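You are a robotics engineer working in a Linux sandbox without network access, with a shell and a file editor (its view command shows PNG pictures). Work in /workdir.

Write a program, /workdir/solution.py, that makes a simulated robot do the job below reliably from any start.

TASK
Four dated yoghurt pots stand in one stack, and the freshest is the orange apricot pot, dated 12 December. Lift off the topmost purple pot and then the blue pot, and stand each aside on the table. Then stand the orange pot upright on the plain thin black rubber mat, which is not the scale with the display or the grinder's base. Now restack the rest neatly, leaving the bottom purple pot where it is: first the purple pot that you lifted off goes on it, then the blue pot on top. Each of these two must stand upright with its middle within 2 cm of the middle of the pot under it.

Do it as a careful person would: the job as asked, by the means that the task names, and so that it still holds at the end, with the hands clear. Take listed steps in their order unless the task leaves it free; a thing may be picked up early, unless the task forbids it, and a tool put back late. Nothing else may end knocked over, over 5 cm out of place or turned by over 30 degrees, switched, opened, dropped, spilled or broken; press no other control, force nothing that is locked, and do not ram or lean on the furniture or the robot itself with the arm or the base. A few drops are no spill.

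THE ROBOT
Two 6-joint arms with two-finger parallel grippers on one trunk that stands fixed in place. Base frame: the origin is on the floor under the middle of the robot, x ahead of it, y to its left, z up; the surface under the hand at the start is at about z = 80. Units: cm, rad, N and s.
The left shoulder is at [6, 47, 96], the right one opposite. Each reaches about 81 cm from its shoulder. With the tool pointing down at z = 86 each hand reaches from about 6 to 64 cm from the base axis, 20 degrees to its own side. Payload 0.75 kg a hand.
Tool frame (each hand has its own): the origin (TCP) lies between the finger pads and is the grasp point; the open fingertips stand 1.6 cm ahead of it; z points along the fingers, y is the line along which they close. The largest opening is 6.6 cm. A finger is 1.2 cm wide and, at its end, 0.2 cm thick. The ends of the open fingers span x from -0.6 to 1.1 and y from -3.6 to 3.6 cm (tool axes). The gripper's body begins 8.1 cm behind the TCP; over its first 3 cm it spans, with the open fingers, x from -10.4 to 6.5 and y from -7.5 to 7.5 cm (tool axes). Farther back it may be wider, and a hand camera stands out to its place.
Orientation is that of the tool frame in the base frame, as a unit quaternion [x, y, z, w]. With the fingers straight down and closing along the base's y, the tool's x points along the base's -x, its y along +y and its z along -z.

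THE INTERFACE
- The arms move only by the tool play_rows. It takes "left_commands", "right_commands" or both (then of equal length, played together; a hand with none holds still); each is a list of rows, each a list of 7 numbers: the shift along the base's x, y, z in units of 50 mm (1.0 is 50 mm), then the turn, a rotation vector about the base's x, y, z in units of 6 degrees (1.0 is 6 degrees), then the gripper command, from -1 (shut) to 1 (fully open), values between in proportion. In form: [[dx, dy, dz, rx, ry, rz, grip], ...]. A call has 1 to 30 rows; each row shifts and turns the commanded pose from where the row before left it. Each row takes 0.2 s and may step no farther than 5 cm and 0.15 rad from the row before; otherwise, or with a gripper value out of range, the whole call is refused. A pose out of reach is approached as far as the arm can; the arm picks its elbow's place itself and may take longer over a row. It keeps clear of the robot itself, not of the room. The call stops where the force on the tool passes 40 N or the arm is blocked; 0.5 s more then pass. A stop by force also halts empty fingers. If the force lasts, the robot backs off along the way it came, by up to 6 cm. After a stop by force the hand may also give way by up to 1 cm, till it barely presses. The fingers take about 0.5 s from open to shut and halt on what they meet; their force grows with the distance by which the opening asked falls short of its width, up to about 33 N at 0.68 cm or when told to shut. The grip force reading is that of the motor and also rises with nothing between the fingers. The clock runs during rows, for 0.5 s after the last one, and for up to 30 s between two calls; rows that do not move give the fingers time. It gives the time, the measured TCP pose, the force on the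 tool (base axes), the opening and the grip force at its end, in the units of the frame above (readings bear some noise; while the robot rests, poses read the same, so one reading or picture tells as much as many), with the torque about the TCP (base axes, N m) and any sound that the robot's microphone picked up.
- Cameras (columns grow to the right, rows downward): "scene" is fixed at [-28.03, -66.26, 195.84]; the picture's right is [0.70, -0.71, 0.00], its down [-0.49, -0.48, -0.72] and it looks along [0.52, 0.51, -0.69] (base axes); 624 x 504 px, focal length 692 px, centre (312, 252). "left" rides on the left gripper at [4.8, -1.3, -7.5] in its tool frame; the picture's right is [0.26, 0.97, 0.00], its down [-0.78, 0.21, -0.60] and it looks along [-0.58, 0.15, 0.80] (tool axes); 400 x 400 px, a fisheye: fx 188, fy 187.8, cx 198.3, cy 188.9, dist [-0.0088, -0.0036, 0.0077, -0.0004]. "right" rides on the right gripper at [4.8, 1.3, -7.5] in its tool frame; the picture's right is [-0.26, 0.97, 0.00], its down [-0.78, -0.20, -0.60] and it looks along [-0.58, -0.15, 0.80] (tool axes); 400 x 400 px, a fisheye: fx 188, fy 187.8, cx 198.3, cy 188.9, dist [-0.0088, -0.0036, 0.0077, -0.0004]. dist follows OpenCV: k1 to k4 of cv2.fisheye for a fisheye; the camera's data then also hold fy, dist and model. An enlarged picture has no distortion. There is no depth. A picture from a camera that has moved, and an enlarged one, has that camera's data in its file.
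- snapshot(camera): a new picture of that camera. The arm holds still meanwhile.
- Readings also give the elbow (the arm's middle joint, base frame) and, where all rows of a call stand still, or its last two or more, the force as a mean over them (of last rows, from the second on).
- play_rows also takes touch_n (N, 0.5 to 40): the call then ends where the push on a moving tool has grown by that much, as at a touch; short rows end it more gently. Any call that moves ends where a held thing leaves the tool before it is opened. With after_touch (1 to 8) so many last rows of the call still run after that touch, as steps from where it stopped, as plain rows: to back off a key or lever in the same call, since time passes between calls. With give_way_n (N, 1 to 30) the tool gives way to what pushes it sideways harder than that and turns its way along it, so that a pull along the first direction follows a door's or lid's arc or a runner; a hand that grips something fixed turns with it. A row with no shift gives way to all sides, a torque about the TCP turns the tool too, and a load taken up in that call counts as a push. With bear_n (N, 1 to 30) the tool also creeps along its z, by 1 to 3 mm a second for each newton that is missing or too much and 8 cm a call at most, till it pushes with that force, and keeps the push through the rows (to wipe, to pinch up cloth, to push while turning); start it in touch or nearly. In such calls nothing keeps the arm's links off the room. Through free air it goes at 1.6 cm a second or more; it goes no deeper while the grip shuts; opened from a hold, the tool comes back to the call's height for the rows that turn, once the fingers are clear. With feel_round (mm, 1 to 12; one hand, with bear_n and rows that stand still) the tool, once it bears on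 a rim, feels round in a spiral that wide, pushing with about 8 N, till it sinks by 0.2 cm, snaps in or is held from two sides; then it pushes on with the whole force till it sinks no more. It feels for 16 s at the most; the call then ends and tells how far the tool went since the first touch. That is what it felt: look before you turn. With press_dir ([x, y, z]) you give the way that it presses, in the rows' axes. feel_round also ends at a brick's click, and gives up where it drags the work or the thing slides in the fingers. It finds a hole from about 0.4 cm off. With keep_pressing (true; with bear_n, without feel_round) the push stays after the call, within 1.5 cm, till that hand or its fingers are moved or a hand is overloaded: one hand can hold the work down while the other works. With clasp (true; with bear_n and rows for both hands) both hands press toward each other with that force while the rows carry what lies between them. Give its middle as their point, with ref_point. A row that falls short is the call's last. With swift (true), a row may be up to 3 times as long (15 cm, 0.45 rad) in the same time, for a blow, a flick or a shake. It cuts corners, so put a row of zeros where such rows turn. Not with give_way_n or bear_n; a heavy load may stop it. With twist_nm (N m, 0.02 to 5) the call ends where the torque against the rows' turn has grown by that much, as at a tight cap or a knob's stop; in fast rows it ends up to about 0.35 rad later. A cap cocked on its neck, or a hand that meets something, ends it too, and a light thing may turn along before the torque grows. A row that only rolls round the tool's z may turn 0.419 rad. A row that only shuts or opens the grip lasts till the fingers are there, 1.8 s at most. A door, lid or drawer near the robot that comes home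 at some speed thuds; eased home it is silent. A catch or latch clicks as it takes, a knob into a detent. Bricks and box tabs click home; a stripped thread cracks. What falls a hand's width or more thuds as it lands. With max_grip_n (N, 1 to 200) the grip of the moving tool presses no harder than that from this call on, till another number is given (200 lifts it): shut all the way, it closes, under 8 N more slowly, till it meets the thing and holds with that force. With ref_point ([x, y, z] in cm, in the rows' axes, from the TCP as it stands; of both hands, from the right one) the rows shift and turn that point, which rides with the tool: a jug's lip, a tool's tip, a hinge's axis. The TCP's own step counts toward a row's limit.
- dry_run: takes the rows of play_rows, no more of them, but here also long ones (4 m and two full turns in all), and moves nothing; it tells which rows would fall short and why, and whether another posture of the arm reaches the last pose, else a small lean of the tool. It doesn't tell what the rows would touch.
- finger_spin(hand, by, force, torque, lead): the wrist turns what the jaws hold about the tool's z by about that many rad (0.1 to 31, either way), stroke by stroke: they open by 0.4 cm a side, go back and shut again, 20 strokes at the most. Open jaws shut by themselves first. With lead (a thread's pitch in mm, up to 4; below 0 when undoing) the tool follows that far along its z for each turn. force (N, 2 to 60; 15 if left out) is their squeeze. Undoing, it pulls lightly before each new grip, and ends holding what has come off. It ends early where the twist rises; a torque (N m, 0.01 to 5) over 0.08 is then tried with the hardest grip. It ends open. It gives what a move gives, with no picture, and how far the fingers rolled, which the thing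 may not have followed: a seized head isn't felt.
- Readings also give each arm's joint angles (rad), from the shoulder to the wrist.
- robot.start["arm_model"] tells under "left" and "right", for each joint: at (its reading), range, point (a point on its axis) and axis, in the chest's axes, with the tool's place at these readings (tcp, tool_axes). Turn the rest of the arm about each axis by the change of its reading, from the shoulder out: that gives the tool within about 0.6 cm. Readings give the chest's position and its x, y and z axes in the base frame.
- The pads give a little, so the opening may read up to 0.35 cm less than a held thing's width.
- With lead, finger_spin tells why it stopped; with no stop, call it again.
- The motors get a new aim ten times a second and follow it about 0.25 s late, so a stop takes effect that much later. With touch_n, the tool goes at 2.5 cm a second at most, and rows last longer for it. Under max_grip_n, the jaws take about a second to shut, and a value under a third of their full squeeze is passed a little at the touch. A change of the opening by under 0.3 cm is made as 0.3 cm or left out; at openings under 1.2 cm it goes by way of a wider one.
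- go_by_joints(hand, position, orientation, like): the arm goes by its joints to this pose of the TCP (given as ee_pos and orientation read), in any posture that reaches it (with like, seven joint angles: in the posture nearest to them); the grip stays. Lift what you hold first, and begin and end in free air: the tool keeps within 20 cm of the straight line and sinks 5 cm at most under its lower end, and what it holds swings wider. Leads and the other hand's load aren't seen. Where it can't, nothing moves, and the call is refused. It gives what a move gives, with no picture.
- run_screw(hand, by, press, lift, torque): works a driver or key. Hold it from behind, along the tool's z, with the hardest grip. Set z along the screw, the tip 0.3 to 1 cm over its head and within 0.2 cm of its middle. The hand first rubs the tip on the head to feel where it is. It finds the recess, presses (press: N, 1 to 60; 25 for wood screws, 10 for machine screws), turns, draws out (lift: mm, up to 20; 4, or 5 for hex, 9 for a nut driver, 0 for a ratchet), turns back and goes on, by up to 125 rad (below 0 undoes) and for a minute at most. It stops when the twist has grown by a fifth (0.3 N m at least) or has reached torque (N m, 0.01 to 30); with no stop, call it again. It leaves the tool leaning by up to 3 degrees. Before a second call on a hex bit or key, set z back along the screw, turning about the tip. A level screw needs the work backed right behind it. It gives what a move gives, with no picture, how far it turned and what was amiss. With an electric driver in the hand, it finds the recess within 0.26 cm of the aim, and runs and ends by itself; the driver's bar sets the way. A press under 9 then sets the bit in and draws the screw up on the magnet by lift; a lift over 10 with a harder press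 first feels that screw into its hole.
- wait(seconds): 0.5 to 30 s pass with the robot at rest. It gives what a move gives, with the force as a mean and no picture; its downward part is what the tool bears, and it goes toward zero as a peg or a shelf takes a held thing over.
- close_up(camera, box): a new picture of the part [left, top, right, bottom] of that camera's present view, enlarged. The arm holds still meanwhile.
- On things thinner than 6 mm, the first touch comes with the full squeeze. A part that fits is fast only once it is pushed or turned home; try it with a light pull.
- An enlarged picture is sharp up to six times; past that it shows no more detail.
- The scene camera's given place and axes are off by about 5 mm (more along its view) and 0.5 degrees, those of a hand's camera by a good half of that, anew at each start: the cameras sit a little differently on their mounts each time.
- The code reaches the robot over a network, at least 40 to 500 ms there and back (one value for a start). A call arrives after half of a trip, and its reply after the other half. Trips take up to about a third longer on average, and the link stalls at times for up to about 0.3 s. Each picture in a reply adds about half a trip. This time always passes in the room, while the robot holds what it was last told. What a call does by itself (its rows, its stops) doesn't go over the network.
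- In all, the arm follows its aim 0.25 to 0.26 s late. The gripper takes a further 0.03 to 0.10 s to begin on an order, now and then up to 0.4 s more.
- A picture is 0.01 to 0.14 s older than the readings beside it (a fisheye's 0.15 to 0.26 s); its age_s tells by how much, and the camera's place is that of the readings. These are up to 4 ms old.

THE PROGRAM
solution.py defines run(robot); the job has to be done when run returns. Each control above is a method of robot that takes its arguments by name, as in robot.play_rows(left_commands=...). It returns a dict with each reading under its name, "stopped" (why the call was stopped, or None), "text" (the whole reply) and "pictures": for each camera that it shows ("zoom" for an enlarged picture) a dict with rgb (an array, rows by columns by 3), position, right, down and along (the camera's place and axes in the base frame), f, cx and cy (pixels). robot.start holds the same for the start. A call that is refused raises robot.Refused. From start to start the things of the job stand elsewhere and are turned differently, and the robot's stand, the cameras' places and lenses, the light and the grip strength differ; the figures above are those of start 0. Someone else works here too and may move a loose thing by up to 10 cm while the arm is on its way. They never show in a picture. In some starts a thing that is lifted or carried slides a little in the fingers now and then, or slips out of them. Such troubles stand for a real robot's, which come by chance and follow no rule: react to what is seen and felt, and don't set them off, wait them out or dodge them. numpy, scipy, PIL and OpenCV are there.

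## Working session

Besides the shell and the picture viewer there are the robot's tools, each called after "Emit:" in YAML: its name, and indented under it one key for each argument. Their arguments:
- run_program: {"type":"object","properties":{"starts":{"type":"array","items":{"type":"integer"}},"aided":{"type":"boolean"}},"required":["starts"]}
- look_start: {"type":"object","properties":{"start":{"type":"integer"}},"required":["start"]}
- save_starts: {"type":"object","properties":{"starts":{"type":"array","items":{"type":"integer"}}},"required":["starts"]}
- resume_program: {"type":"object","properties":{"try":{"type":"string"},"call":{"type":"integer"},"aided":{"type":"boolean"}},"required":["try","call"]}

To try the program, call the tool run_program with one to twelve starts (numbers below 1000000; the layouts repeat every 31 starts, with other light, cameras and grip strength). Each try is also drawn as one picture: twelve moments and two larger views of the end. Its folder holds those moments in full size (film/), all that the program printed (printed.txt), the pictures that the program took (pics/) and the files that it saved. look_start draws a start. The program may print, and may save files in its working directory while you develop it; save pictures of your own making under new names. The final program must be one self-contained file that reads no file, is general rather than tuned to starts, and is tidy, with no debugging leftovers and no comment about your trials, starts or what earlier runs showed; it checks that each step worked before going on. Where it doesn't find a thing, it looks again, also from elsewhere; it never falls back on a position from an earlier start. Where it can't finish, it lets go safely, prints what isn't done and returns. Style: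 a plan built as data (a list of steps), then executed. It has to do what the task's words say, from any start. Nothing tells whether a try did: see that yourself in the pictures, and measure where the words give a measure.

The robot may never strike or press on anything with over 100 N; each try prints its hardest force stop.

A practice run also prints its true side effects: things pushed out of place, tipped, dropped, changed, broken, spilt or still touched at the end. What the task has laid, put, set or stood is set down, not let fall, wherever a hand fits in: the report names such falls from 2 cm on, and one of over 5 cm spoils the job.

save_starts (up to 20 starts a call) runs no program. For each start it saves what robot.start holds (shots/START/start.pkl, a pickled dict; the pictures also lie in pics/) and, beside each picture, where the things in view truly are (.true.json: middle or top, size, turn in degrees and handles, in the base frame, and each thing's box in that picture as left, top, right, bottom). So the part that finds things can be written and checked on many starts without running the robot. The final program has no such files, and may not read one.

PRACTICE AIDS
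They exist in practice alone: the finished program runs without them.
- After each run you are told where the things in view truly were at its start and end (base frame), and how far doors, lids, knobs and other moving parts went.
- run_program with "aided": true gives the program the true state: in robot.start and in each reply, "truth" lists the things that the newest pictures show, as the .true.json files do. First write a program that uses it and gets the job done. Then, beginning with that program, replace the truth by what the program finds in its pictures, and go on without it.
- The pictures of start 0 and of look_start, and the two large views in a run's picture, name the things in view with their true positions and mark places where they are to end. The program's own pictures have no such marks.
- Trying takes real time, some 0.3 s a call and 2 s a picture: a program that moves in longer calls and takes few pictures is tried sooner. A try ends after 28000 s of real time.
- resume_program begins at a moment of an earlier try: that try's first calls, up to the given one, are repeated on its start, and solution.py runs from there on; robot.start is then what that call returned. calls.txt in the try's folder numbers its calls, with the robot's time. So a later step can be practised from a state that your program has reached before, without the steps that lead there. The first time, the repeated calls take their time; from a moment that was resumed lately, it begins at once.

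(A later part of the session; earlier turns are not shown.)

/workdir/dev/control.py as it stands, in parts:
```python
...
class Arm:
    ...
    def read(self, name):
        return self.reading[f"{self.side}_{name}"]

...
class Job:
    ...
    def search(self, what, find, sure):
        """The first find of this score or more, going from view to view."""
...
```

```bash
cd /workdir && cat dev/vision.py && cat dev/final.sh dev/build.sh
```

```text
import math
from contextlib import suppress
from copy import copy
from dataclasses import dataclass
from itertools import product

import cv2
import numpy as np
from scipy.spatial.transform import Rotation

# Lengths are in cm and angles in rad.
UP = np.array([0.0, 0.0, 1.0])
TABLE_Z = 80.0

# A pot is a cone with a printed sleeve, a bare collar and a flat lid wider than the jaws.
POT_HEIGHT = 6.72
FOOT_RADIUS = 2.55
TAPER = 0.093
RIM_RADIUS = 3.4
LID_WHITE_RADIUS = 2.97
SLEEVE = (0.52, 5.56)
# Direction in (log red/green, log blue/green) from bare plastic to each print.
HUES = {"purple": (0.42, 0.91), "blue": (-0.6, 0.8), "orange": (0.64, -0.77)}

TO_TONE = np.array([[1 / 3, 1, 0], [1 / 3, -1, -1], [1 / 3, 0, 1]], np.float32)
BLEACHED = np.array([0.0, 0.16, -0.16], np.float32)  # the lamplight's hue, which highlights lose

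# Outline of the +y finger as the hand camera sees it (tool frame, y from the pad).
FINGER_OUTLINE = np.array([[2.13, 2.58, -4.36], [0.83, 0.07, 1.82],
                           [-0.17, 0.02, 1.71], [-2.73, 0.71, -5.75]])
FULL_GAP = 6.6


def unit(v):
    return v / np.maximum(np.linalg.norm(v, axis=-1, keepdims=True), 1e-9)


def dot(a, b):
    return (a * b).sum(-1)


def turn(rotation_vector):
    return Rotation.from_rotvec(rotation_vector).as_matrix()


def angle_between(a, b):
    return math.acos(float(np.clip(dot(unit(a), unit(b)), -1, 1)))


def distances(points, point):
    """Level distances, whatever the heights."""
    return np.linalg.norm((points - point)[..., :2], axis=-1)


def lattice(*ranges):
    """All points of a grid given as (half width, step) along each axis."""
    axes = [np.arange(-round(half / step), round(half / step) + 1) * step for half, step in ranges]
    return np.stack(np.meshgrid(*axes, indexing="ij"), -1).reshape(-1, len(axes))


# ---------------------------------------------------------------- pictures

class View:
    """A picture, its camera, and the slopes of its log brightness and hue."""

    def __init__(self, picture, eye=None, axes=None):
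        self.picture = picture
        self.rgb = picture["rgb"]
        self.eye = np.array(picture["position"] if eye is None else eye, float)
        self.axes = np.array([picture[k] for k in ("right", "down", "along")]) if axes is None else axes
        self.filter(1.0)
        self.usable = np.zeros(self.rgb.shape[:2], np.uint8)
        self.usable[3:-3, 3:-3] = 1
        if "dist" in picture:
            v, u = np.indices(self.usable.shape)
            self.usable[np.hypot(u - picture["cx"], v - picture["cy"]) > picture["f"]] = 0

    def filter(self, scale):
        light = self.rgb.astype(np.float32) + 12
        sharp, around = (cv2.GaussianBlur(light, (0, 0), sigma * scale) for sigma in (0.8, 3.0))
        self.tone = np.log(sharp) @ TO_TONE
        self.tone += np.clip((self.tone[..., :1] - 4.9) / 0.65, 0, 1) * BLEACHED
        self.slope_v, self.slope_u = (slope * np.float32(scale) / around @ TO_TONE
                                      for slope in np.gradient(sharp, axis=(0, 1)))

    def coarse(self, scale):
        """The same view with its edges widened by this factor."""
        view = copy(self)
        view.filter(scale)
        return view

    def project(self, points):
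        p = self.picture
        d = (points - self.eye) @ self.axes.T
        if "dist" in p:
            r = np.maximum(np.hypot(d[..., 0], d[..., 1]), 1e-9)
            t = np.arctan2(r, d[..., 2])
            k, t2 = p["dist"], np.minimum(t * t, 3.0)
            scale = t * (1 + t2 * (k[0] + t2 * (k[1] + t2 * (k[2] + t2 * k[3])))) / r
        else:
            scale = 1 / np.maximum(d[..., 2], 1e-3)
        return np.stack([p["cx"] + p["f"] * scale * d[..., 0],
                         p["cy"] + p.get("fy", p["f"]) * scale * d[..., 1]], -1)

    def pixel_size(self, point):
        """Width of one pixel at the given point."""
        return float(np.linalg.norm(point - self.eye)) / self.picture["f"]

    @staticmethod
    def sample(image, pixels):
        flat = np.clip(pixels, -9, 9999).astype(np.float32).reshape(-1, 2)
        rows = np.pad(flat, ((0, -len(flat) % 256), (0, 0))).reshape(-1, 256, 2)
        values = cv2.remap(image, rows, None, cv2.INTER_LINEAR).reshape(-1, *image.shape[2:])
        return values[:len(flat)].reshape(pixels.shape[:-1] + image.shape[2:])

    def sees(self, points):
        return self.sample(self.usable, self.project(points)) > 0

    def hide(self, points, margin=2):
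        """Leave out what lies behind the convex hull of these points."""
        hull = cv2.convexHull(np.clip(self.project(points), -5000, 5000).round().astype(np.int32))
        cv2.fillConvexPoly(self.usable, hull, 0)
        cv2.polylines(self.usable, [hull], True, 0, 2 * margin + 1)

    def curve(self, points, tangents):
        """Pixels and pixel normals of points on a curve."""
        pixels = self.project(points)
        along = unit(self.project(points + 0.02 * tangents) - pixels)
        return pixels, np.stack([-along[..., 1], along[..., 0]], -1)

    def edge(self, pixels, normals, signature):
        """How well each pixel shows the expected edge; a zero signature accepts any contrast."""
        su, sv = self.sample(self.slope_u, pixels), self.sample(self.slope_v, pixels)
        nu, nv = normals[..., :1].astype(np.float32), normals[..., 1:].astype(np.float32)
        across, along = su * nu + sv * nv, sv * nu - su * nv
        any_edge = np.sqrt(dot(across, across)) - np.sqrt(dot(along, along))
        this_edge = dot(across, signature) - 0.5 * np.abs(dot(along, signature))
        return np.where(signature.any(-1), this_edge, any_edge)


def saturate(strength):
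    return strength / (np.abs(strength) + 0.04)


def edge_score(view, points, tangents, signature, weight):
    """Mean edge support (at most 1) of each outline in a batch; a negative weight asks for no edge."""
    pixels, normals = view.curve(points, tangents)
    seen = view.sample(view.usable, pixels) > 0
    support = saturate(view.edge(pixels, normals, signature)) * seen
    wanted = np.maximum(weight, 0)
    total = dot(support, wanted) - dot(np.maximum(support, 0), wanted - weight)
    return total / np.maximum(dot(wanted, seen), 0.7 * wanted.sum(-1) + 1e-9)


def snap_to_edges(view, outline, spread, reaches):
    """Robust Gauss-Newton fit of outline(parameters) to the picture, from zero parameters."""
    count = len(spread)
    x = np.zeros(count)
    probes = np.vstack([np.zeros(count), 1e-3 * np.eye(count)])
    for reach in reaches:
        points, tangents, signature, weight = outline(x + probes)
        pixels, normals = view.curve(points[0], tangents[0])
        jacobian = dot(view.project(points[1:]) - pixels, normals).T / 1e-3
        steps = np.linspace(-reach, reach, 25)
        line = pixels + steps[:, None, None] * normals
        strength = view.edge(line, normals, signature) * (view.sample(view.usable, line) > 0)
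        best = (strength * np.exp(-0.5 * (steps / (1.5 * reach)) ** 2)[:, None]).argmax(0)
        trust = np.maximum(weight[0], 0) * np.maximum(saturate(strength[best, np.arange(len(best))]), 0)
        trust = trust * (np.abs(steps[best]) < reach)
        change = np.zeros(count)
        prior = np.diag(1 / np.square(spread))
        for _ in range(4):
            w = trust / (1 + ((steps[best] - jacobian @ change) / (0.4 * reach)) ** 2)
            change = np.linalg.solve(jacobian.T @ (w[:, None] * jacobian) + prior,
                                     jacobian.T @ (w * steps[best]) - prior @ x)
        x = x + change
    return x, float(edge_score(view, *outline(x[None]))[0])


# ---------------------------------------------------------------- the hand camera's mount

def finger_edges():
    """Points and tangents along the outlines of both open fingers."""
    points, tangents = [], []
    for side in (1, -1):
        corners = (FINGER_OUTLINE + [0, FULL_GAP / 2, 0]) * [1, side, 1]
        for a, b, count in zip(corners, corners[1:], (16, 4, 28)):
            points.append(a + (np.arange(count)[:, None] + 0.5) / count * (b - a))
            tangents.append(np.tile(side * unit(b - a), (count, 1)))
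    return np.vstack(points), np.vstack(tangents)


def finger_hull(side, gap):
    """Points that enclose one finger at this opening (tool frame)."""
    corners = np.vstack([FINGER_OUTLINE, [[2.6, 3.4, -3.4], [2.6, 5.5, -6.0], [-2.0, 4.0, -7.5]]])
    corners = np.vstack([corners, (corners + np.roll(corners, 1, 0)) / 2])
    return (corners + [0, gap / 2, 0]) * [1, side, 1]


def fit_mount(picture, eye, axes):
    """The camera's true place in the tool frame, from where it sees the open fingers."""
    view = View(picture, eye, axes)
    points, tangents = finger_edges()
    darker_inside = np.tile([1.0, 0.5, 0.0], (len(points), 1))

    def outline(x):
        moved = eye + np.einsum("nmi,nij->nmj", points - eye - x[:, None, :3], turn(x[:, 3:]))
        return moved, np.broadcast_to(tangents, moved.shape), darker_inside, np.ones(moved.shape[:2])

    shifts = lattice((0.9, 0.09), (0.72, 0.09), (0.9, 0.15))
    shifts = np.hstack([shifts, np.zeros_like(shifts)])
    first = shifts[edge_score(view, *outline(shifts)).argmax()]
    x, score = snap_to_edges(view, lambda x: outline(first + x), [0.4] * 3 + [0.006] * 3, (3, 2, 2, 1.5))
    x = first + x
    return eye + x[:3], axes @ turn(x[3:]).T, score


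# ---------------------------------------------------------------- pots

@dataclass
class Sighting:
    foot: np.ndarray
    axis: np.ndarray
    score: float = 0.0

    def at(self, height):
        return self.foot + height * self.axis

    def moved(self, shift, rotation=np.eye(3)):
        return Sighting(shift + rotation @ self.foot, rotation @ self.axis, self.score)

    @property
    def lean(self):
        return angle_between(self.axis, UP)

    @property
    def middle(self):
        return self.at(POT_HEIGHT / 2)

    @property
    def top(self):
        return self.at(POT_HEIGHT)


def pot_hull(pot):
    """Points round the foot and the rim of a pot."""
    angles = np.linspace(0, 2 * np.pi, 24, endpoint=False)
    ring = np.column_stack([np.cos(angles), np.sin(angles)]) @ np.linalg.svd(pot.axis[None])[2][1:]
    return np.vstack([pot.foot + FOOT_RADIUS * ring, pot.top + RIM_RADIUS * ring])


def pot_outline(feet, axes, eye, colour, covered=False):
    """Edges of a batch of pots as seen from eye: points, tangents, signatures and weights."""
    axes = np.broadcast_to(axes, feet.shape)
    eye_height = dot(eye - feet, axes)[:, None]
    level = eye - feet - eye_height * axes
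    distance = np.maximum(np.linalg.norm(level, axis=1, keepdims=True), 1e-3)
    front = level / distance
    aside = np.cross(axes, front)
    limb = np.arccos(np.clip((FOOT_RADIUS + TAPER * eye_height) / distance, -1, 0.999))
    from_above = eye_height > POT_HEIGHT + 0.12 * distance
    open_lid = from_above & (not covered)
    side_on = eye_height < POT_HEIGHT + 0.2 * distance
    to_print = np.array([0.0, *HUES[colour]])
    parts = []

    def add(angle, height, radius, signature, weight, runs="round"):
        angle, height, radius, weight = np.broadcast_arrays(angle, height, radius, weight, limb)[:4]
        cos, sin, zero = np.cos(angle), np.sin(angle), np.zeros_like(angle)
        tangent = {"round": [-sin, cos, zero], "up": [TAPER * cos, TAPER * sin, zero + 1],
                   "across": [zero, zero + 1, zero]}[runs]
        parts.append((np.stack([radius * cos, radius * sin, height], -1), np.stack(tangent, -1),
                      np.tile(signature, (angle.shape[1], 1)), weight))

    def wall(height):
        return FOOT_RADIUS + TAPER * height

    heights = np.append(np.linspace(0.6, 5.5, 11), [5.8, 6.0, 6.2])[None]
    arc = limb * np.linspace(-0.8, 0.8, 14)
    near, far = np.linspace(-1.5, 1.5, 16)[None], np.linspace(1.7, 2 * np.pi - 1.7, 14)[None]
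    beyond = np.array([[0.9, 1.3, 1.7]])
    for side in (1, -1):
        add(side * limb, heights, wall(heights), 0 * to_print, np.where(heights > 5.7, 2.0, 1.2), "up")
        add(side * 1.25, POT_HEIGHT, RIM_RADIUS + beyond, 0 * to_print, -1.5 * side_on, "across")
        for height, sign in zip(SLEEVE, (-1, 1)):
            add(side * 1.15, height, wall(height) + beyond, sign * to_print, -1.0 * side_on, "across")
    add(arc, SLEEVE[1], wall(SLEEVE[1]), to_print, 1.0)
    add(arc, SLEEVE[0], wall(SLEEVE[0]), -to_print, 1.0)
    add(near, POT_HEIGHT, RIM_RADIUS, 0 * to_print, 0.8 * ~from_above)
    add(near[:, ::2], POT_HEIGHT - 0.08, RIM_RADIUS, -to_print, 0.8 * from_above)
    add(near[:, 1::2], POT_HEIGHT - 0.08, RIM_RADIUS, 0 * to_print, 0.8 * from_above)
    add(far[:, ::2], POT_HEIGHT, RIM_RADIUS, 0 * to_print, 0.8 * open_lid)
    add(np.hstack([near, far])[:, ::2], POT_HEIGHT, LID_WHITE_RADIUS, unit(to_print - [0.8, 0, 0]), 1.3 * open_lid)

    local, tangents, weight = (np.concatenate([p[i] for p in parts], 1) for i in (0, 1, 3))
    rise = POT_HEIGHT - local[..., 2]
    share = rise / np.maximum(eye_height - local[..., 2], 1e-3)
    crossing = np.hypot(local[..., 0] + share * (distance - local[..., 0]), (1 - share) * local[..., 1])
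    under_lid = (rise > 0) & (share < 1) & (crossing < RIM_RADIUS + 0.1)
    frame = np.stack([front, aside, axes], 1)
    return (feet[:, None] + local @ frame, tangents @ frame,
            np.vstack([p[2] for p in parts]).astype(np.float32), weight * ~under_lid)


def print_support(view, feet, axes, colour):
    """How clearly (0 to 1) each pot of a batch wears this colour, next to its own bare plastic."""
    axes = np.broadcast_to(axes, feet.shape)
    eye_height = dot(view.eye - feet, axes)[:, None]
    level = view.eye - feet - eye_height * axes
    distance, front = np.linalg.norm(level, axis=1, keepdims=True), unit(level)
    frame = np.stack([front, np.cross(axes, front), axes], 1)
    angles = np.linspace(-0.9, 0.9, 8)
    over_lid, out = eye_height - POT_HEIGHT, distance * np.cos(angles)
    a, b = HUES[colour]

    def ring(height, radius):
        """Hues round a ring, as parts along and across this colour, and whether they are in sight."""
        points = np.column_stack([radius * np.cos(angles), radius * np.sin(angles), np.full(len(angles), height)])
        pixels = view.project(feet[:, None] + points @ frame)
        facing = over_lid > 0.3 * distance if height == POT_HEIGHT else (
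            (out > FOOT_RADIUS + TAPER * eye_height + 0.4)
            & (over_lid * (RIM_RADIUS - radius) < (POT_HEIGHT - height) * (out - RIM_RADIUS)))
        hues = view.sample(view.tone, pixels)[..., 1:] @ [[a, -b], [b, a]]
        return hues, facing & (view.sample(view.usable, pixels) > 0)

    bare = np.where((over_lid > 0.6 * distance)[:, None], ring(POT_HEIGHT, 2.4)[0], ring(5.9, 3.1)[0])
    bare = np.take_along_axis(bare, bare[..., :1].argsort(1), 1)
    rings = [ring(h, FOOT_RADIUS + TAPER * h) for h in (0.68, 1.8, 3.2, 4.6, 5.4)] + [ring(POT_HEIGHT, 3.15)]
    hues, shown = map(np.hstack, zip(*rings))
    change = hues - bare[:, 2:6].mean(1, keepdims=True)
    printed = np.clip((change[..., 0] - 0.7 * np.abs(change[..., 1]) - 0.14) / 0.1, 0, 1)
    share = dot(printed, shown) / np.maximum(shown.sum(1), 16)
    patchy = (bare[:, -2:, 0] - bare[:, :2, 0]).mean(1)
    return np.minimum(share / 0.22, 1) * np.clip((0.55 - patchy) / 0.2, 0, 1)


def outline_scores(view, feet, axes, colour, covered=False):
    axes = np.broadcast_to(axes, feet.shape)
    return np.concatenate([
        edge_score(view, *pot_outline(feet[i:i + 1000], axes[i:i + 1000], view.eye, colour, covered))
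        for i in range(0, len(feet), 1000)])


def pot_scores(view, feet, axes, colour, covered=False):
    """Support for each pot of a batch from both its outline and its colour."""
    axes = np.broadcast_to(axes, feet.shape)
    scores = print_support(view, feet, axes, colour)
    likely = scores > 0.3
    scores[~likely] = 0
    if likely.any():
        scores[likely] *= outline_scores(view, feet[likely], axes[likely], colour, covered)
    return scores


def refine_pot(view, guess, colour, covered=False, scale=1.0):
    """Fit a pot's place and lean, starting within a few pixels of it."""
    across = np.linalg.svd(guess.axis[None])[2][1:]

    def place(x):
        axes = unit(guess.axis + x[:, 3:] @ across)
        return guess.middle + x[:, :3] - POT_HEIGHT / 2 * axes, axes

    x, score = snap_to_edges(view, lambda x: pot_outline(*place(x), view.eye, colour, covered),
                             [1.0, 1.0, 1.0, 0.05, 0.05], scale * np.array([4, 3, 2, 2, 1.5]))
    feet, axes = place(x[None])
    return Sighting(feet[0], axes[0], score * print_support(view, feet, axes, colour)[0])


def distinct_peaks(points, scores, apart, count):
    """Indices of the best scores whose points lie apart from each other."""
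    scores, chosen = scores.copy(), []
    while len(chosen) < count and np.isfinite(scores.max()):
        chosen.append(int(scores.argmax()))
        scores[np.linalg.norm(points - points[chosen[-1]], axis=1) < apart] = -np.inf
    return chosen


def search_step(view, point):
    """Spacing of the trial places for a pot near this point."""
    return max(1.6 * view.pixel_size(point), 0.2)


def sight_lattice(view, point, reach, step):
    """Shifts within reach of a point, spaced wider along the line of sight, where they show less."""
    sight = unit(point - view.eye)
    aside = unit(np.cross(view.axes[1], sight))
    depth_step = min(step * np.linalg.norm(point - view.eye) / 5, reach / 2)
    return lattice((reach, depth_step), (reach, step), (reach, step)) @ [sight, aside, np.cross(sight, aside)]


def best_pot(view, feet, axes, colour, doubt, covered=False):
    """Refine the most promising of these trial poses; return the fit with the best score less doubt(middle, axis)."""
    axes = np.broadcast_to(axes, feet.shape)
    middles = feet + axes * POT_HEIGHT / 2
    step = search_step(view, middles.mean(0))
    scale = step / (1.6 * view.pixel_size(middles.mean(0)))
    coarse = view.coarse(scale)
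    doubts = doubt(middles, axes)
    scores = pot_scores(coarse, feet, axes, colour, covered) - doubts

    def sharpen(pot):
        near = pot.foot + sight_lattice(view, pot.middle, 2.5 * step, step / 2)
        foot = near[pot_scores(view, near, pot.axis, colour, covered).argmax()]
        return refine_pot(view, Sighting(foot, pot.axis), colour, covered)

    def best():
        return max(fits, key=lambda fit: fit.score - doubt(fit.middle, fit.axis))

    fits = []
    for i in distinct_peaks(np.hstack([middles, 4 * axes]), scores, 2.5 * step, 8) + [doubts.argmin()]:
        trial = Sighting(feet[i], axes[i])
        rough = refine_pot(coarse, trial, colour, covered, scale)
        fits += [sharpen(trial), refine_pot(view, rough, colour, covered)]
    for _ in range(2):
        fits.append(sharpen(best()))
    return best()


def find_pot(view, guess, colour, reach, covered=False):
    """The best-fitting pot of this colour within reach of the guess, at about the same height."""
    ahead = unit((guess.middle - view.eye) * [1, 1, 0])
    spread = np.array([ahead / (0.6 * reach), np.cross(UP, ahead) / reach, UP / min(0.6 * reach, 2.0)])

    def doubt(middles, axes):
        return 0.05 * np.square((middles - guess.middle) @ spread.T).sum(-1) + 4 * (1 - axes @ guess.axis)

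    shifts = sight_lattice(view, guess.middle, reach, search_step(view, guess.middle))
    shifts = shifts[doubt(guess.middle + shifts, guess.axis) < 0.11]
    return best_pot(view, guess.foot + shifts, guess.axis, colour, doubt, covered)


def find_held_pot(view, guess, colour, place, axes):
    """The pot in the jaws of a tool at this place, which may have slid and tipped from the guess."""
    shifts = lattice((2.4, 0.2), (2.4, 0.2)) @ axes.T[[0, 2]]
    tips = turn(np.radians(np.arange(-48, 61, 6))[:, None] * axes[:, 1])
    feet = (place + tips @ (guess.foot - place))[:, None] + shifts

    def doubt(middles, axes):
        shift = np.linalg.norm(middles - guess.middle, axis=-1)
        return 0.01 * shift + np.minimum(0.05 * shift + 0.4 * np.linalg.norm(axes - guess.axis, axis=-1), 0.06)

    return best_pot(view, feet.reshape(-1, 3), np.repeat(tips @ guess.axis, len(shifts), 0), colour, doubt)


# ---------------------------------------------------------------- the table top

WORK_MIDDLE, WORK_HALVES = np.array([50.0, 5.0, TABLE_Z]), np.array([26.0, 50.0])
MAT_SIZE = np.array([20.0, 13.0])
MAT_THICKNESS = 0.6
MAP_STEP = 0.5


def table_grid(middle, halves, step, z=TABLE_Z):
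    flat = np.asarray(middle)[:2] + lattice((halves[0], step), (halves[1], step))
    return np.column_stack([flat, np.full(len(flat), z)])


def find_pile(view, colours):
    """The foot of the straight pile of these colours (bottom first) that the view shows best."""
    feet = table_grid(WORK_MIDDLE, WORK_HALVES, 1.6 * view.pixel_size(WORK_MIDDLE))
    feet = feet[view.sees(feet + UP * POT_HEIGHT / 2)]
    if len(feet) == 0:
        return None
    scores = np.zeros(len(feet))
    for level, colour in reversed(list(enumerate(colours))):
        scores += outline_scores(view, feet + level * POT_HEIGHT * UP, UP, colour, level + 1 < len(colours))
        keep = np.argsort(-scores)[:max(len(feet) // 4, 500)]
        feet, scores = feet[keep], scores[keep]
    return Sighting(feet[0], UP, scores[0] / len(colours))


def find_stray_pot(view, colour):
    """The pot of this colour that the view shows best, standing anywhere on the table."""
    def doubt(middles, axes):
        return 0.01 * np.square(middles[..., 2] - TABLE_Z - POT_HEIGHT / 2) + 2 * (1 - axes[..., 2])

    feet = table_grid(WORK_MIDDLE, WORK_HALVES, search_step(view, WORK_MIDDLE))
    feet = feet[view.sees(feet + UP * POT_HEIGHT / 2)]
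    return best_pot(view, feet, UP, colour, doubt) if len(feet) else None


class TableMap:
    """A view laid flat on the table, with each cell rated as clutter and as black rubber."""

    def __init__(self, view, middle, halves, z=TABLE_Z):
        shape = [2 * round(half / MAP_STEP) + 1 for half in halves]
        self.cells = table_grid(middle, halves, MAP_STEP, z).reshape(*shape, 3)
        pixels = view.project(self.cells)
        self.seen = view.sample(view.usable, pixels) > 0
        self.tone = view.sample(view.tone, pixels)
        redness = self.tone[..., 1] - self.tone[..., 2]
        wood = self.tone[self.seen & (redness >= np.median(redness[self.seen]))] if self.seen.any() else np.ones((1, 3))
        self.wood_tone = np.median(wood, 0)
        share = redness / (self.wood_tone[1] - self.wood_tone[2])
        self.grey = np.clip((0.52 - share) / 0.14, -1, 1) * self.seen
        brighter = self.tone[..., 0] - self.wood_tone[0]
        hue = cv2.GaussianBlur(self.tone, (0, 0), 1.0)
        yellower = np.arctan2(-hue[..., 2], hue[..., 1]) - math.atan2(-self.wood_tone[2], self.wood_tone[1])
        odd = self.seen & ((share < 0.45) | (yellower > 0.12) | (yellower < -0.35))
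        self.clutter = cv2.morphologyEx(odd.astype(np.uint8), cv2.MORPH_OPEN, np.ones((4, 4))) > 0
        self.rubber = np.minimum(self.grey, np.clip((0.75 - brighter) / 0.2, -1, 1)) * self.seen

    def mean(self, rating, region):
        """Mean rating of the region about each cell; it fades where much of the region is hidden."""
        kernel = region / np.float32(region.sum())
        total, seen = (cv2.filter2D(image.astype(np.float32), -1, kernel, borderType=cv2.BORDER_CONSTANT)
                       for image in (rating, self.seen))
        return total / np.maximum(seen, 0.75)

    def share_seen(self, spots, reach):
        """How much of the table within reach of each spot the map shows."""
        around = spots[:, None, :2] + lattice((reach, reach), (reach, reach)) - self.cells[0, 0, :2]
        return View.sample(self.seen.astype(np.float32), around[..., ::-1] / MAP_STEP).mean(1)


@dataclass
class Mat:
    middle: np.ndarray
    yaw: float
    score: float

    def margin(self, point):
        """How far inside the mat's edge a point lies."""
        local = (turn(-self.yaw * UP) @ (point - self.middle))[:2]
        return float((MAT_SIZE / 2 - np.abs(local)).min())


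def refine_mat(view, guess):
    """Fit the mat's edges, where grey rubber meets red-brown wood."""
    corners = MAT_SIZE / 2 * np.array([[1, -1], [1, 1], [-1, 1], [-1, -1]])
    sides = np.repeat(np.roll(corners, -1, 0) - corners, 14, 0)
    flat = np.repeat(corners, 14, 0) + np.tile(np.linspace(0.06, 0.94, 14), 4)[:, None] * sides
    points, tangents = (np.pad(v, ((0, 0), (0, 1))) @ turn(guess.yaw * UP).T for v in (flat, unit(sides)))
    facing = dot(view.eye - guess.middle - points, np.cross(tangents, UP)) > 0
    points[facing, 2] -= MAT_THICKNESS
    to_wood = np.tile([0.0, 0.8, -0.6], (len(points), 1))

    def outline(x):
        moved = guess.middle + x[:, None, :3] + points @ turn(x[:, 3:]).transpose(0, 2, 1)
        return moved, np.broadcast_to(tangents, moved.shape), to_wood, np.ones(moved.shape[:2])

    x = snap_to_edges(view, outline, [2, 2, 0.6, 0.012, 0.012, 0.1], (8, 6, 4, 3, 2))[0]
    points = outline(x[None])[0][0]
    seen = view.sees(points).reshape(4, -1)
    support = saturate(view.edge(*view.curve(points, tangents), to_wood)).reshape(4, -1)
    sides = [side[shown].mean() for side, shown in zip(support, seen) if shown.mean() > 0.25]
    score = min(guess.score, 0.3 + min(sides)) if len(sides) >= 3 else 0.0
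    return Mat(guess.middle + x[:3], guess.yaw + x[5], float(score))


def find_mat(view, middle=WORK_MIDDLE, halves=WORK_HALVES, heights=(TABLE_Z,)):
    """The dark patch of the mat's size with bare wood all round it."""
    offsets = lattice((14, MAP_STEP), (14, MAP_STEP))
    side = round(math.sqrt(len(offsets)))
    best = Mat(np.zeros(3), 0.0, -1.0)
    for z in heights:
        plan = TableMap(view, middle, np.asarray(halves) + 14, z + MAT_THICKNESS / 2)
        inner = (slice(side // 2, -(side // 2)),) * 2
        for yaw in np.radians(np.arange(0, 180, 5)):
            out = (np.abs(offsets @ turn(yaw * UP)[:2, :2]) - MAT_SIZE / 2).max(-1).reshape(side, side)
            inside = np.minimum(plan.mean(plan.rubber, out < -0.3), plan.mean(plan.rubber, (out < -0.3) & (out > -2)))
            score = (inside + plan.mean(-plan.grey, (out > 0.3) & (out < 2)))[inner] / 2
            i = np.unravel_index(score.argmax(), score.shape)
            if score[i] > best.score:
                best = Mat(plan.cells[inner][i] + UP * MAT_THICKNESS / 2, yaw, float(score[i]))
    return refine_mat(view, best)
cd /workdir; cat dev/vision.py dev/control.py | grep -vE '^\s*note\(' > solution.py; python3 -c "import solution"
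cd /workdir; cat dev/vision.py dev/control.py dev/harness.py > solution.py; python3 -c "import solution"
```

```bash
cd /workdir && sed -n 325,520p dev/control.py
```

```text
APPROACH = [(10.0, 6.0, (2.0, 2.0, 1.5)), (7.0, 1.2, (0.9, 1.2, 1.0)), (4.0, 0.3, (0.5, 0.9, 0.8)),
            (2.0, 0.15, (0.28, 0.7, 0.6)), (0.0, 0.0, (0.25, 0.45, 0.45))]
# Stops on the way down onto a pot: height above its lid, and the offset allowed.
DESCENT = [(3.0, 1.2), (1.3, 0.5)]
# Poses for finding the mat with a pot in the hand: distance short of it and above it.
MAT_LOOKS = [(14.0, 12.0), (14.0, 12.0), (13.0, 18.0), (18.0, 22.0)]
# Where a hand waits with its pot while something is being looked for.
WAITING = np.array([0.0, 42.0, 117.0, PITCH, 0.0])
# Poses for looking over the table: azimuth toward the other arm, radius, z, pitch.
VANTAGES = [[(0.85, 32, 116, 1.0), (0.35, 32, 116, 1.0)],
            [(azimuth, 34, 101, 0.9) for azimuth in (0.0, 0.4, 0.8, 1.2)]]


@dataclass(eq=False)
class Pot:
    name: str
    colour: str
    place: Sighting = None
    support: str = "table"  # or "mat", another pot's name, or the side of the hand that holds it
    lost: bool = False


class Job:
    def __init__(self, robot):
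        self.robot = robot
        self.arms = {side: Arm(robot, side) for side in ("left", "right")}
        self.pots = {name: Pot(name, colour) for name, colour in STACK}
        self.mat = None
        self.done = set()
        for arm in self.arms.values():
            arm.settle_at_home()

    # -- what stands where

    def on(self, support):
        return next((pot for pot in self.pots.values() if pot.support == support), None)

    def pile(self, pot):
        """The pots in one pile with this one, bottom first."""
        while pot.support in self.pots:
            pot = self.pots[pot.support]
        pile = [pot]
        while self.on(pile[-1].name):
            pile.append(self.on(pile[-1].name))
        return pile

    def obstacles(self):
        return [pot for pot in self.pots.values() if pot.place and pot.support not in self.arms]

    def is_done(self, step):
        pot = self.pots[step.pot]
        return step in self.done and (not step.lasts or (pot.support == step.onto and not pot.lost))

    # -- getting about

    def room(self, arm, point, *ignored):
        """How wide a berth the hand gives the other pots when it goes to a pot standing at this point."""
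        body = np.vstack([arm.body(arm.grip_pose(Sighting(point, UP), back)) for back in (0, 4, 8)])
        gaps = [np.maximum(distances(body, pot.place.middle) - RIM_RADIUS, body[:, 2] - pot.place.top[2]).min()
                for pot in self.obstacles() if pot not in ignored and distances(pot.place.foot, point) > RIM_RADIUS]
        return min(gaps + [CLEARANCE])

    def hindrance(self, arm, point, *ignored):
        """Zero if the arm both reaches a pot standing at this point and has room there."""
        return 3 * arm.overreach(point) + max(1 - self.room(arm, point, *ignored), 0)

    def safe_height(self, arm, poses, berth):
        """The least height at which the hand clears the table and every pot within this berth of it."""
        body = np.vstack([arm.body(pose) - pose[2] * UP for pose in poses])
        heights = [pot_hull(pot.place)[:, 2].max() - body[distances(body, pot.place.middle) < RIM_RADIUS + berth, 2]
                   for pot in self.obstacles()]
        return np.hstack(heights + [arm.table_z - body[:, 2]]).max()

    def travel(self, arm, goal):
        """Up, across and down to the goal, high enough to clear the pots along the way."""
        now = arm.pose()
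        goal = with_height(goal, max(goal[2], self.safe_height(arm, [goal], berth=2.0) + 2))
        path = np.linspace(now, goal, 20)
        lowest = TABLE_Z + (17 if min(now[1], goal[1]) < MIN_RADIUS - 1 else 9)
        high = max(self.safe_height(arm, path, berth=5.5), lowest) + CLEARANCE
        if arm.miss(goal)[:2].max() > 2:
            for pose in (now, goal):
                if pose[2] < high - 0.8:
                    arm.go(with_height(pose, high))
        arm.go(goal)

    def park(self, arm):
        if arm.held:
            self.travel(arm, WAITING)
        elif not arm.parked:
            with suppress(FellShort):
                self.travel(arm, arm.home + arm.skew)
            arm.settle_at_home()

    def use(self, arm):
        for other in self.arms.values():
            if other is not arm:
                self.park(other)
        return arm

    def arm_for(self, pot, *goals):
        """The arm with the easiest and clearest reach to a pot and its goal; the other one is parked."""
        def effort(arm):
            points = pot.place.foot, *goals
            strain = max(abs(arm.polar(point)[1] - 52) - 10 * self.room(arm, point, pot) for point in points)
            hindrance = sum(self.hindrance(arm, point, pot) for point in points)
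            note("effort", arm.side, hindrance, strain)
            return arm.overreach(points[0]), hindrance, strain + 4 * arm.parked

        return self.use(min(self.arms.values(), key=effort))

    # -- finding things

    def views(self):
        """Pictures of the table from the scene camera and then from the empty hands, twice over."""
        for _ in range(2):
            for arm in self.arms.values():
                self.park(arm)
            yield View(self.robot.snapshot(camera="scene")["pictures"]["scene"])
            for vantages, arm in product(VANTAGES, [arm for arm in self.arms.values() if not arm.held]):
                for azimuth, *rest in vantages:
                    self.travel(self.use(arm), np.array([-np.sign(arm.shoulder[1]) * azimuth, *rest, 0.0]))
                    yield arm.look()

    def search(self, what, find, sure):
        """The first find of this score or more, going from view to view."""
        for view in self.views():
            found = find(view)
            note("search", what, found, fit=(view, None, None))
            if found and found.score >= sure:
                return found
        raise Missing(f"the {what} is nowhere to be seen")

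    def find_stack(self):
        colours = [colour for _, colour in STACK]
        foot = self.search("stack", lambda view: find_pile(view, colours), SURE_PILE).foot
        support = "table"
        for level, pot in enumerate(self.pots.values()):
            pot.place, pot.support, support = Sighting(foot + level * POT_HEIGHT * UP, UP), support, pot.name

    def guesses(self, pot):
        """Places and supports that a lost pot may have: as before, in its pile elsewhere, or on its own."""
        pile, support = self.pile(pot), pot.support
        twins = [other for other in self.obstacles() if other.colour == pot.colour and other is not pot]
        yield pot.place, support
        for view in self.views():
            base = find_pile(view, [member.colour for member in pile]) if len(pile) > 1 else None
            note("pile", base, fit=(view, None, None))
            if base and base.score >= SURE_PILE:
                yield base.moved(pile.index(pot) * POT_HEIGHT * UP), support
            for twin in twins:
                view.hide(pot_hull(find_pot(view, twin.place, twin.colour, 5.0, bool(self.on(twin.name)))))
            stray = find_stray_pot(view, pot.colour)
            note("stray", stray)
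            if stray and stray.score >= SURE_POT:
                yield stray, "mat" if self.mat and self.mat.margin(stray.foot) > 0 else "table"

    def find_lost(self, pot):
        """Try each guess of a pot's place until a look from close by confirms one."""
        places, last_support = {member: member.place for member in self.pile(pot)}, pot.support
        for place, support in self.guesses(pot):
            pot.support = support
            self.shift_pile(pot, place.middle - pot.place.middle)
            with suppress(Trouble):
                return self.locate(self.arm_for(pot), pot)
            pot.support = last_support
            for member in places:
                member.place = places[member]
        raise Missing(f"the {pot.name} pot is nowhere to be seen")

    def shift_pile(self, pot, shift):
        for member in self.pile(pot):
            member.place = member.place.moved(shift)

    def sight(self, arm, pot, reach, view=None):
        """Measure a standing pot's place with the hand camera; its pile is taken to move with it."""
        view = view or arm.look()
        seen = find_pot(view, pot.place, pot.colour, reach, covered=self.on(pot.name) is not None)
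        note("sight", reach, pot.name, "d", seen.middle - pot.place.middle, "at", seen.foot, "lean", np.degrees(seen.axis[:2]), seen.score, fit=(view, seen, pot.colour))
        level = round((seen.foot[2] - TABLE_Z) / POT_HEIGHT)
        pot.lost = seen.score < SURE_POT or seen.lean > 2.5 * UPRIGHT or level != self.pile(pot).index(pot)
        if pot.lost:
            raise Trouble(f"the {pot.name} pot does not stand where it was")
        if view.sees(seen.foot):
            self.shift_pile(pot, arm.learn_skew(seen).middle - pot.place.middle)
        else:  # a lid alone tells its place but not its lean
            self.shift_pile(pot, seen.top - pot.place.top)
        base = self.pile(pot)[0]
        arm.table_z = base.place.foot[2] - MAT_THICKNESS * (base.support == "mat")
        return seen

    def locate(self, arm, pot):
        """Look down on a pot from where no shift of it can put it in the hand's way."""
        for _ in range(3):
            self.travel(arm, arm.grip_pose(pot.place, **FIRST_LOOK))
            view, before = arm.look(), pot.place.middle
```

```bash
cd /workdir && sed -n 312,326p dev/control.py; ls runs | tail -50 | tr '\n' ' '; echo; grep -h "^.*sight " runs/019_45/notes.txt | head -5; cat dev/summ.py | head -50
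```

```text
    Step("upper purple", onto="bottom purple", lasts=True),
    Step("blue", onto="upper purple", lasts=True),
]

ATTEMPTS = 14
SURE_POT, SURE_PILE, SURE_MAT = 0.42, 0.23, 0.6
WIDE = 13.0  # a thing may have been moved since it was last seen
UPRIGHT = math.radians(7)
MAX_OFFSET = 1.5
MAX_SLIDE = 1.0
MAT_MARGIN = 3.2
FIRST_LOOK = dict(back=11.0, above=12.0, pitch=math.radians(48))
# Stops on the way to a grip: distance short of it and above it, and the miss allowed to the side, ahead and above.
APPROACH = [(10.0, 6.0, (2.0, 2.0, 1.5)), (7.0, 1.2, (0.9, 1.2, 1.0)), (4.0, 0.3, (0.5, 0.9, 0.8)),
            (2.0, 0.15, (0.28, 0.7, 0.6)), (0.0, 0.0, (0.25, 0.45, 0.45))]
013_start29 013_start30 013_start31 014_start16 014_start24 014_start32 014_start33 014_start34 014_start35 014_start36 014_start37 014_start38 014_start39 015_start1 015_start2 015_start4 015_start5 015_start6 015_start7 015_start8 015_start9 016_start0 017_start16 017_start18 017_start2 017_start4 017_start5 017_start6 017_start7 017_start9 018_start0 018_start10 018_start13 018_start16 018_start22 018_start28 018_start30 018_start6 019_start40 019_start41 019_start42 019_start43 019_start44 019_start45 019_start46 019_start47 019_start48 019_start49 019_start50 019_start51 
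import sys,glob,re
for run in sorted(glob.glob(sys.argv[1])):
    t=open(run+'/notes.txt').read()
    gaps=[float(x) for x in re.findall(r'held .* gap ([0-9.]+)',t)]
    sc=[float(x) for x in re.findall(r'sight .* ([0-9.]+)\n',t)]
    print(run[5:],'maxgap',max(gaps,default=0),'minsight',min(sc,default=0),'pivots',t.count('pivot'),'below',re.findall(r'below ([0-9.]+)',t),'margin',re.findall(r'margin (\S+)',t),[x[:70] for x in re.findall(r'TROUBLE (.*)',t)],'CRASH' if 'Traceback' in t else '')grep: runs/019_45/notes.txt: No such file or directory
```

```bash
cd /workdir && grep -h "sight " runs/019_start45/notes.txt | head -5; python3 - <<'E'
import glob,re,collections
import numpy as np
rows=[]
for run in sorted(glob.glob('runs/01[4-9]_*')):
    try: t=open(run+'/notes.txt').read()
    except: continue
    for l in t.splitlines():
        m=re.search(r'sight ([0-9.]+) (.*?) d (.*) ([0-9.\-e]+)$',l)
        if m: rows.append((float(m.group(1)),float(m.group(4)),run,l))
by=collections.defaultdict(list)
for r in rows: by[r[0]].append(r[1])
for k in sorted(by): print(k,len(by[k]),np.percentile(by[k],[0,1,5,50]).round(2))
for r in sorted(rows,key=lambda r:r[1])[:45]: print(r[2][5:],r[3][:170])
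E
```

```text
[8 9s] #3 sight 13.00 upper purple d [0.13 0.56 0.28] at [ 44.44  -0.29 100.45] lean [-4.18 -1.6 ] 0.63
[11 14s] #4 sight 6.60 upper purple d [-0.68 -0.34  0.06] at [ 43.54  -0.43 100.31] lean [-1.52 -1.55] 0.61
[13 17s] #5 sight 5.10 upper purple d [ 0.   -0.31 -0.17] at [ 43.47  -0.83 100.18] lean [ 0.29 -0.29] 0.58
[15 19s] #6 sight 3.60 upper purple d [-0.03  0.03 -0.04] at [ 43.47  -0.8  100.18] lean [-0.23 -0.31] 0.58
[17 22s] #7 sight 2.60 upper purple d [ 0.04 -0.05 -0.02] at [ 43.51  -0.86 100.17] lean [-0.  -0.2] 0.58
1.6 236 [0.41 0.5  0.56 0.65]
2.0 82 [0.62 0.64 0.64 0.71]
2.5 164 [0.48 0.5  0.61 0.7 ]
2.6 240 [0.55 0.56 0.57 0.61]
3.5 267 [0.05 0.5  0.54 0.6 ]
3.6 233 [0.5  0.5  0.54 0.6 ]
5.1 234 [0.48 0.5  0.53 0.61]
6.6 260 [0.09 0.19 0.32 0.6 ]
13.0 551 [0.   0.01 0.29 0.63]
017_start16 [136 198s] #43 sight 13.00 upper purple d [-0.69 -1.03  0.09] at [31.73 32.42 79.83] lean [ 0.26 -0.13] 0.00
017_start16 [142 209s] #44 sight 13.00 upper purple d [-0.59 -0.12 -0.03] at [31.85 33.31 79.71] lean [-0.21  0.17] -0.00
017_start5 [162 240s] #53 sight 13.00 bottom purple d [-0.75  0.08 -0.11] at [25.13  5.02 79.75] lean [-0.32  0.79] -0.00
017_start5 [291 441s] #99 sight 13.00 blue d [-0.43 -0.01 -0.02] at [44.71 56.36 81.2 ] lean [-0.26  0.4 ] -0.00
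017_start9 [154 216s] #54 sight 13.00 bottom purple d [ 0.43  0.45 -0.13] at [ 53.51 -11.28  79.96] lean [-0.45  0.13] -0.00
017_start9 [225 321s] #80 sight 13.00 blue d [ 1.41  2.92 -0.06] at [42.65 53.26 80.12] lean [0.74 0.93] 0.01
017_start9 [231 331s] #81 sight 13.00 blue d [ 1.36  2.99 -0.26] at [42.54 53.4  79.91] lean [ 1.86 -0.27] 0.01
015_start5 [336 454s] #110 sight 3.50 orange d [ 0.99  0.02 -0.79] at [57.05  3.99 86.49] lean [-1.89  1.13] 0.05
015_start7 [335 608s] #101 sight 6.60 orange d [ 0.05 -1.   -0.11] at [53.04 34.3  81.27] lean [ 0.9 -0.6] 0.09
017_start2 [177 245s] #62 sight 13.00 blue d [-5.82 -4.21 -0.67] at [45.51 12.48 79.56] lean [3.68 1.7 ] 0.09
015_start7 [315 572s] #95 sight 6.60 orange d [ 1.85 -2.11 -0.62] at [54.6 33.1 80.7] lean [1.58 1.04] 0.10
017_start2 [171 234s] #61 sight 13.00 blue d [ -1.39 -10.71   0.95] at [50.    5.93 81.18] lean [2.78 2.44] 0.12
017_start5 [285 430s] #98 sight 13.00 blue d [ 5.68 10.18  0.44] at [50.78 66.49 81.66] lean [0.45 1.28] 0.12
015_start2 [171 229s] #58 sight 13.00 orange d [ 7.08 -6.58  0.35] at [ 43.17 -38.14  79.37] lean [ 0.45 -1.63] 0.13
015_start2 [177 241s] #59 sight 13.00 orange d [ 1.03 10.04  0.13] at [ 37.13 -21.63  79.14] lean [0.43 0.25] 0.13
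015_start8 [179 247s] #63 sight 13.00 blue d [-2.41 12.71  2.2 ] at [55.44 69.81 81.63] lean [-0.68  2.37] 0.17
015_start2 [247 357s] #79 sight 6.60 orange d [ 0.2  -0.12 -1.41] at [52.15 34.74 80.17] lean [ 0.74 -0.54] 0.18
015_start7 [160 259s] #52 sight 13.00 orange d [-0.86 -2.83 -0.72] at [ 35.85 -34.46  79.52] lean [ 1.77 -2.27] 0.19
017_start4 [50 75s] #16 sight 13.00 blue d [2.71 2.01 0.03] at [29.47 -3.08 93.05] lean [ 2.79 -1.17] 0.19
015_start2 [227 326s] #73 sight 6.60 orange d [ 2.07 -0.85 -0.57] at [54.22 33.87 80.75] lean [0.56 0.77] 0.20
015_start4 [110 187s] #34 sight 13.00 orange d [-3.31  8.7   0.62] at [44.92  3.62 82.15] lean [0.34 1.06] 0.20
015_start7 [154 245s] #51 sight 13.00 orange d [-3.27  4.39 -0.93] at [ 33.62 -27.45  79.31] lean [-1.47  1.17] 0.20
015_start7 [325 590s] #98 sight 6.60 orange d [ 1.91 -2.1  -0.59] at [54.85 33.04 80.77] lean [0.99 1.94] 0.21
015_start5 [99 131s] #30 sight 13.00 orange d [ 0.54 -5.34 -3.01] at [44.9  27.28 84.89] lean [ 2.33 -3.03] 0.22
015_start2 [277 400s] #88 sight 6.60 orange d [ 0.32 -0.15 -0.46] at [52.51 34.69 80.96] lean [ 2.32 -0.83] 0.23
015_start4 [89 133s] #29 sight 13.00 orange d [ 1.88 -5.68  0.16] at [60.37 11.08 86.46] lean [-0.86  0.79] 0.23
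015_start4 [93 145s] #30 sight 13.00 orange d [ 4.09 -4.95 -0.38] at [62.36 11.88 85.93] lean [ 2.66 -0.38] 0.23
015_start6 [99 135s] #32 sight 13.00 orange d [10.39 -1.43  1.19] at [33.29  3.76 87.32] lean [0.74 4.68] 0.23
015_start8 [185 258s] #64 sight 13.00 blue d [-3.22  6.9   1.68] at [54.25 64.45 81.14] lean [ 5.62 -5.36] 0.23
015_start2 [237 342s] #76 sight 6.60 orange d [ 1.26 -0.69 -0.51] at [53.48 34.19 80.82] lean [1.13 0.32] 0.24
015_start2 [355 537s] #112 sight 6.60 orange d [-0.03 -0.32 -0.24] at [51.77 34.61 81.26] lean [2.71 0.42] 0.24
015_start4 [122 215s] #36 sight 13.00 orange d [ 6.94 -4.97  0.19] at [74.59  3.44 80.93] lean [3.2  0.06] 0.26
015_start5 [398 586s] #128 sight 13.00 orange d [  4.25 -10.     0.11] at [ 68.09 -29.68  83.06] lean [-0.06 -3.36] 0.26
015_start2 [267 386s] #85 sight 6.60 orange d [ 1.06 -0.12 -0.38] at [53.09 34.85 80.93] lean [ 0.83 -2.06] 0.27
015_start2 [287 415s] #91 sight 6.60 orange d [-0.2  -0.18 -0.12] at [51.86 34.79 81.16] lean [ 2.4  -0.91] 0.27
015_start5 [341 468s] #111 sight 13.00 orange d [ 6.24  9.07 -0.78] at [61.97 13.01 86.51] lean [3.74 1.83] 0.27
017_start5 [218 327s] #71 sight 13.00 bottom purple d [ 8.95 -4.28  0.67] at [44.29 10.41 80.73] lean [0.33 0.22] 0.27
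015_start6 [103 149s] #33 sight 13.00 orange d [10.3  -1.44  1.25] at [33.14  3.74 87.38] lean [1.97 4.68] 0.28
017_start4 [54 89s] #17 sight 13.00 blue d [ 3.64  0.77 -1.33] at [30.52 -4.44 91.69] lean [0.78 0.9 ] 0.28
015_start7 [219 382s] #69 sight 6.60 orange d [ 1.31 -0.49 -2.31] at [ 67.57 -27.39  78.01] lean [-0.78  2.56] 0.29
015_start7 [259 462s] #80 sight 6.60 orange d [ 1.19 -0.53 -2.33] at [ 67.46 -27.36  77.79] lean [-0.39  3.14] 0.29
017_start7 [93 146s] #30 sight 13.00 orange d [ 5.19 -2.17 -0.82] at [63.58 12.38 85.76] lean [ 0.77 -1.34] 0.29
015_start5 [103 140s] #31 sight 13.00 orange d [-0.72 -6.29 -2.57] at [43.47 26.14 85.34] lean [5.33 0.32] 0.30
015_start7 [171 281s] #56 sight 6.60 orange d [ 0.89 -0.79 -2.39] at [ 67.45 -27.29  78.23] lean [-0.91  2.41] 0.31
015_start2 [257 371s] #82 sight 6.60 orange d [-0.79  0.01 -0.48] at [51.57 34.77 81.15] lean [2.63 0.97] 0.32
```

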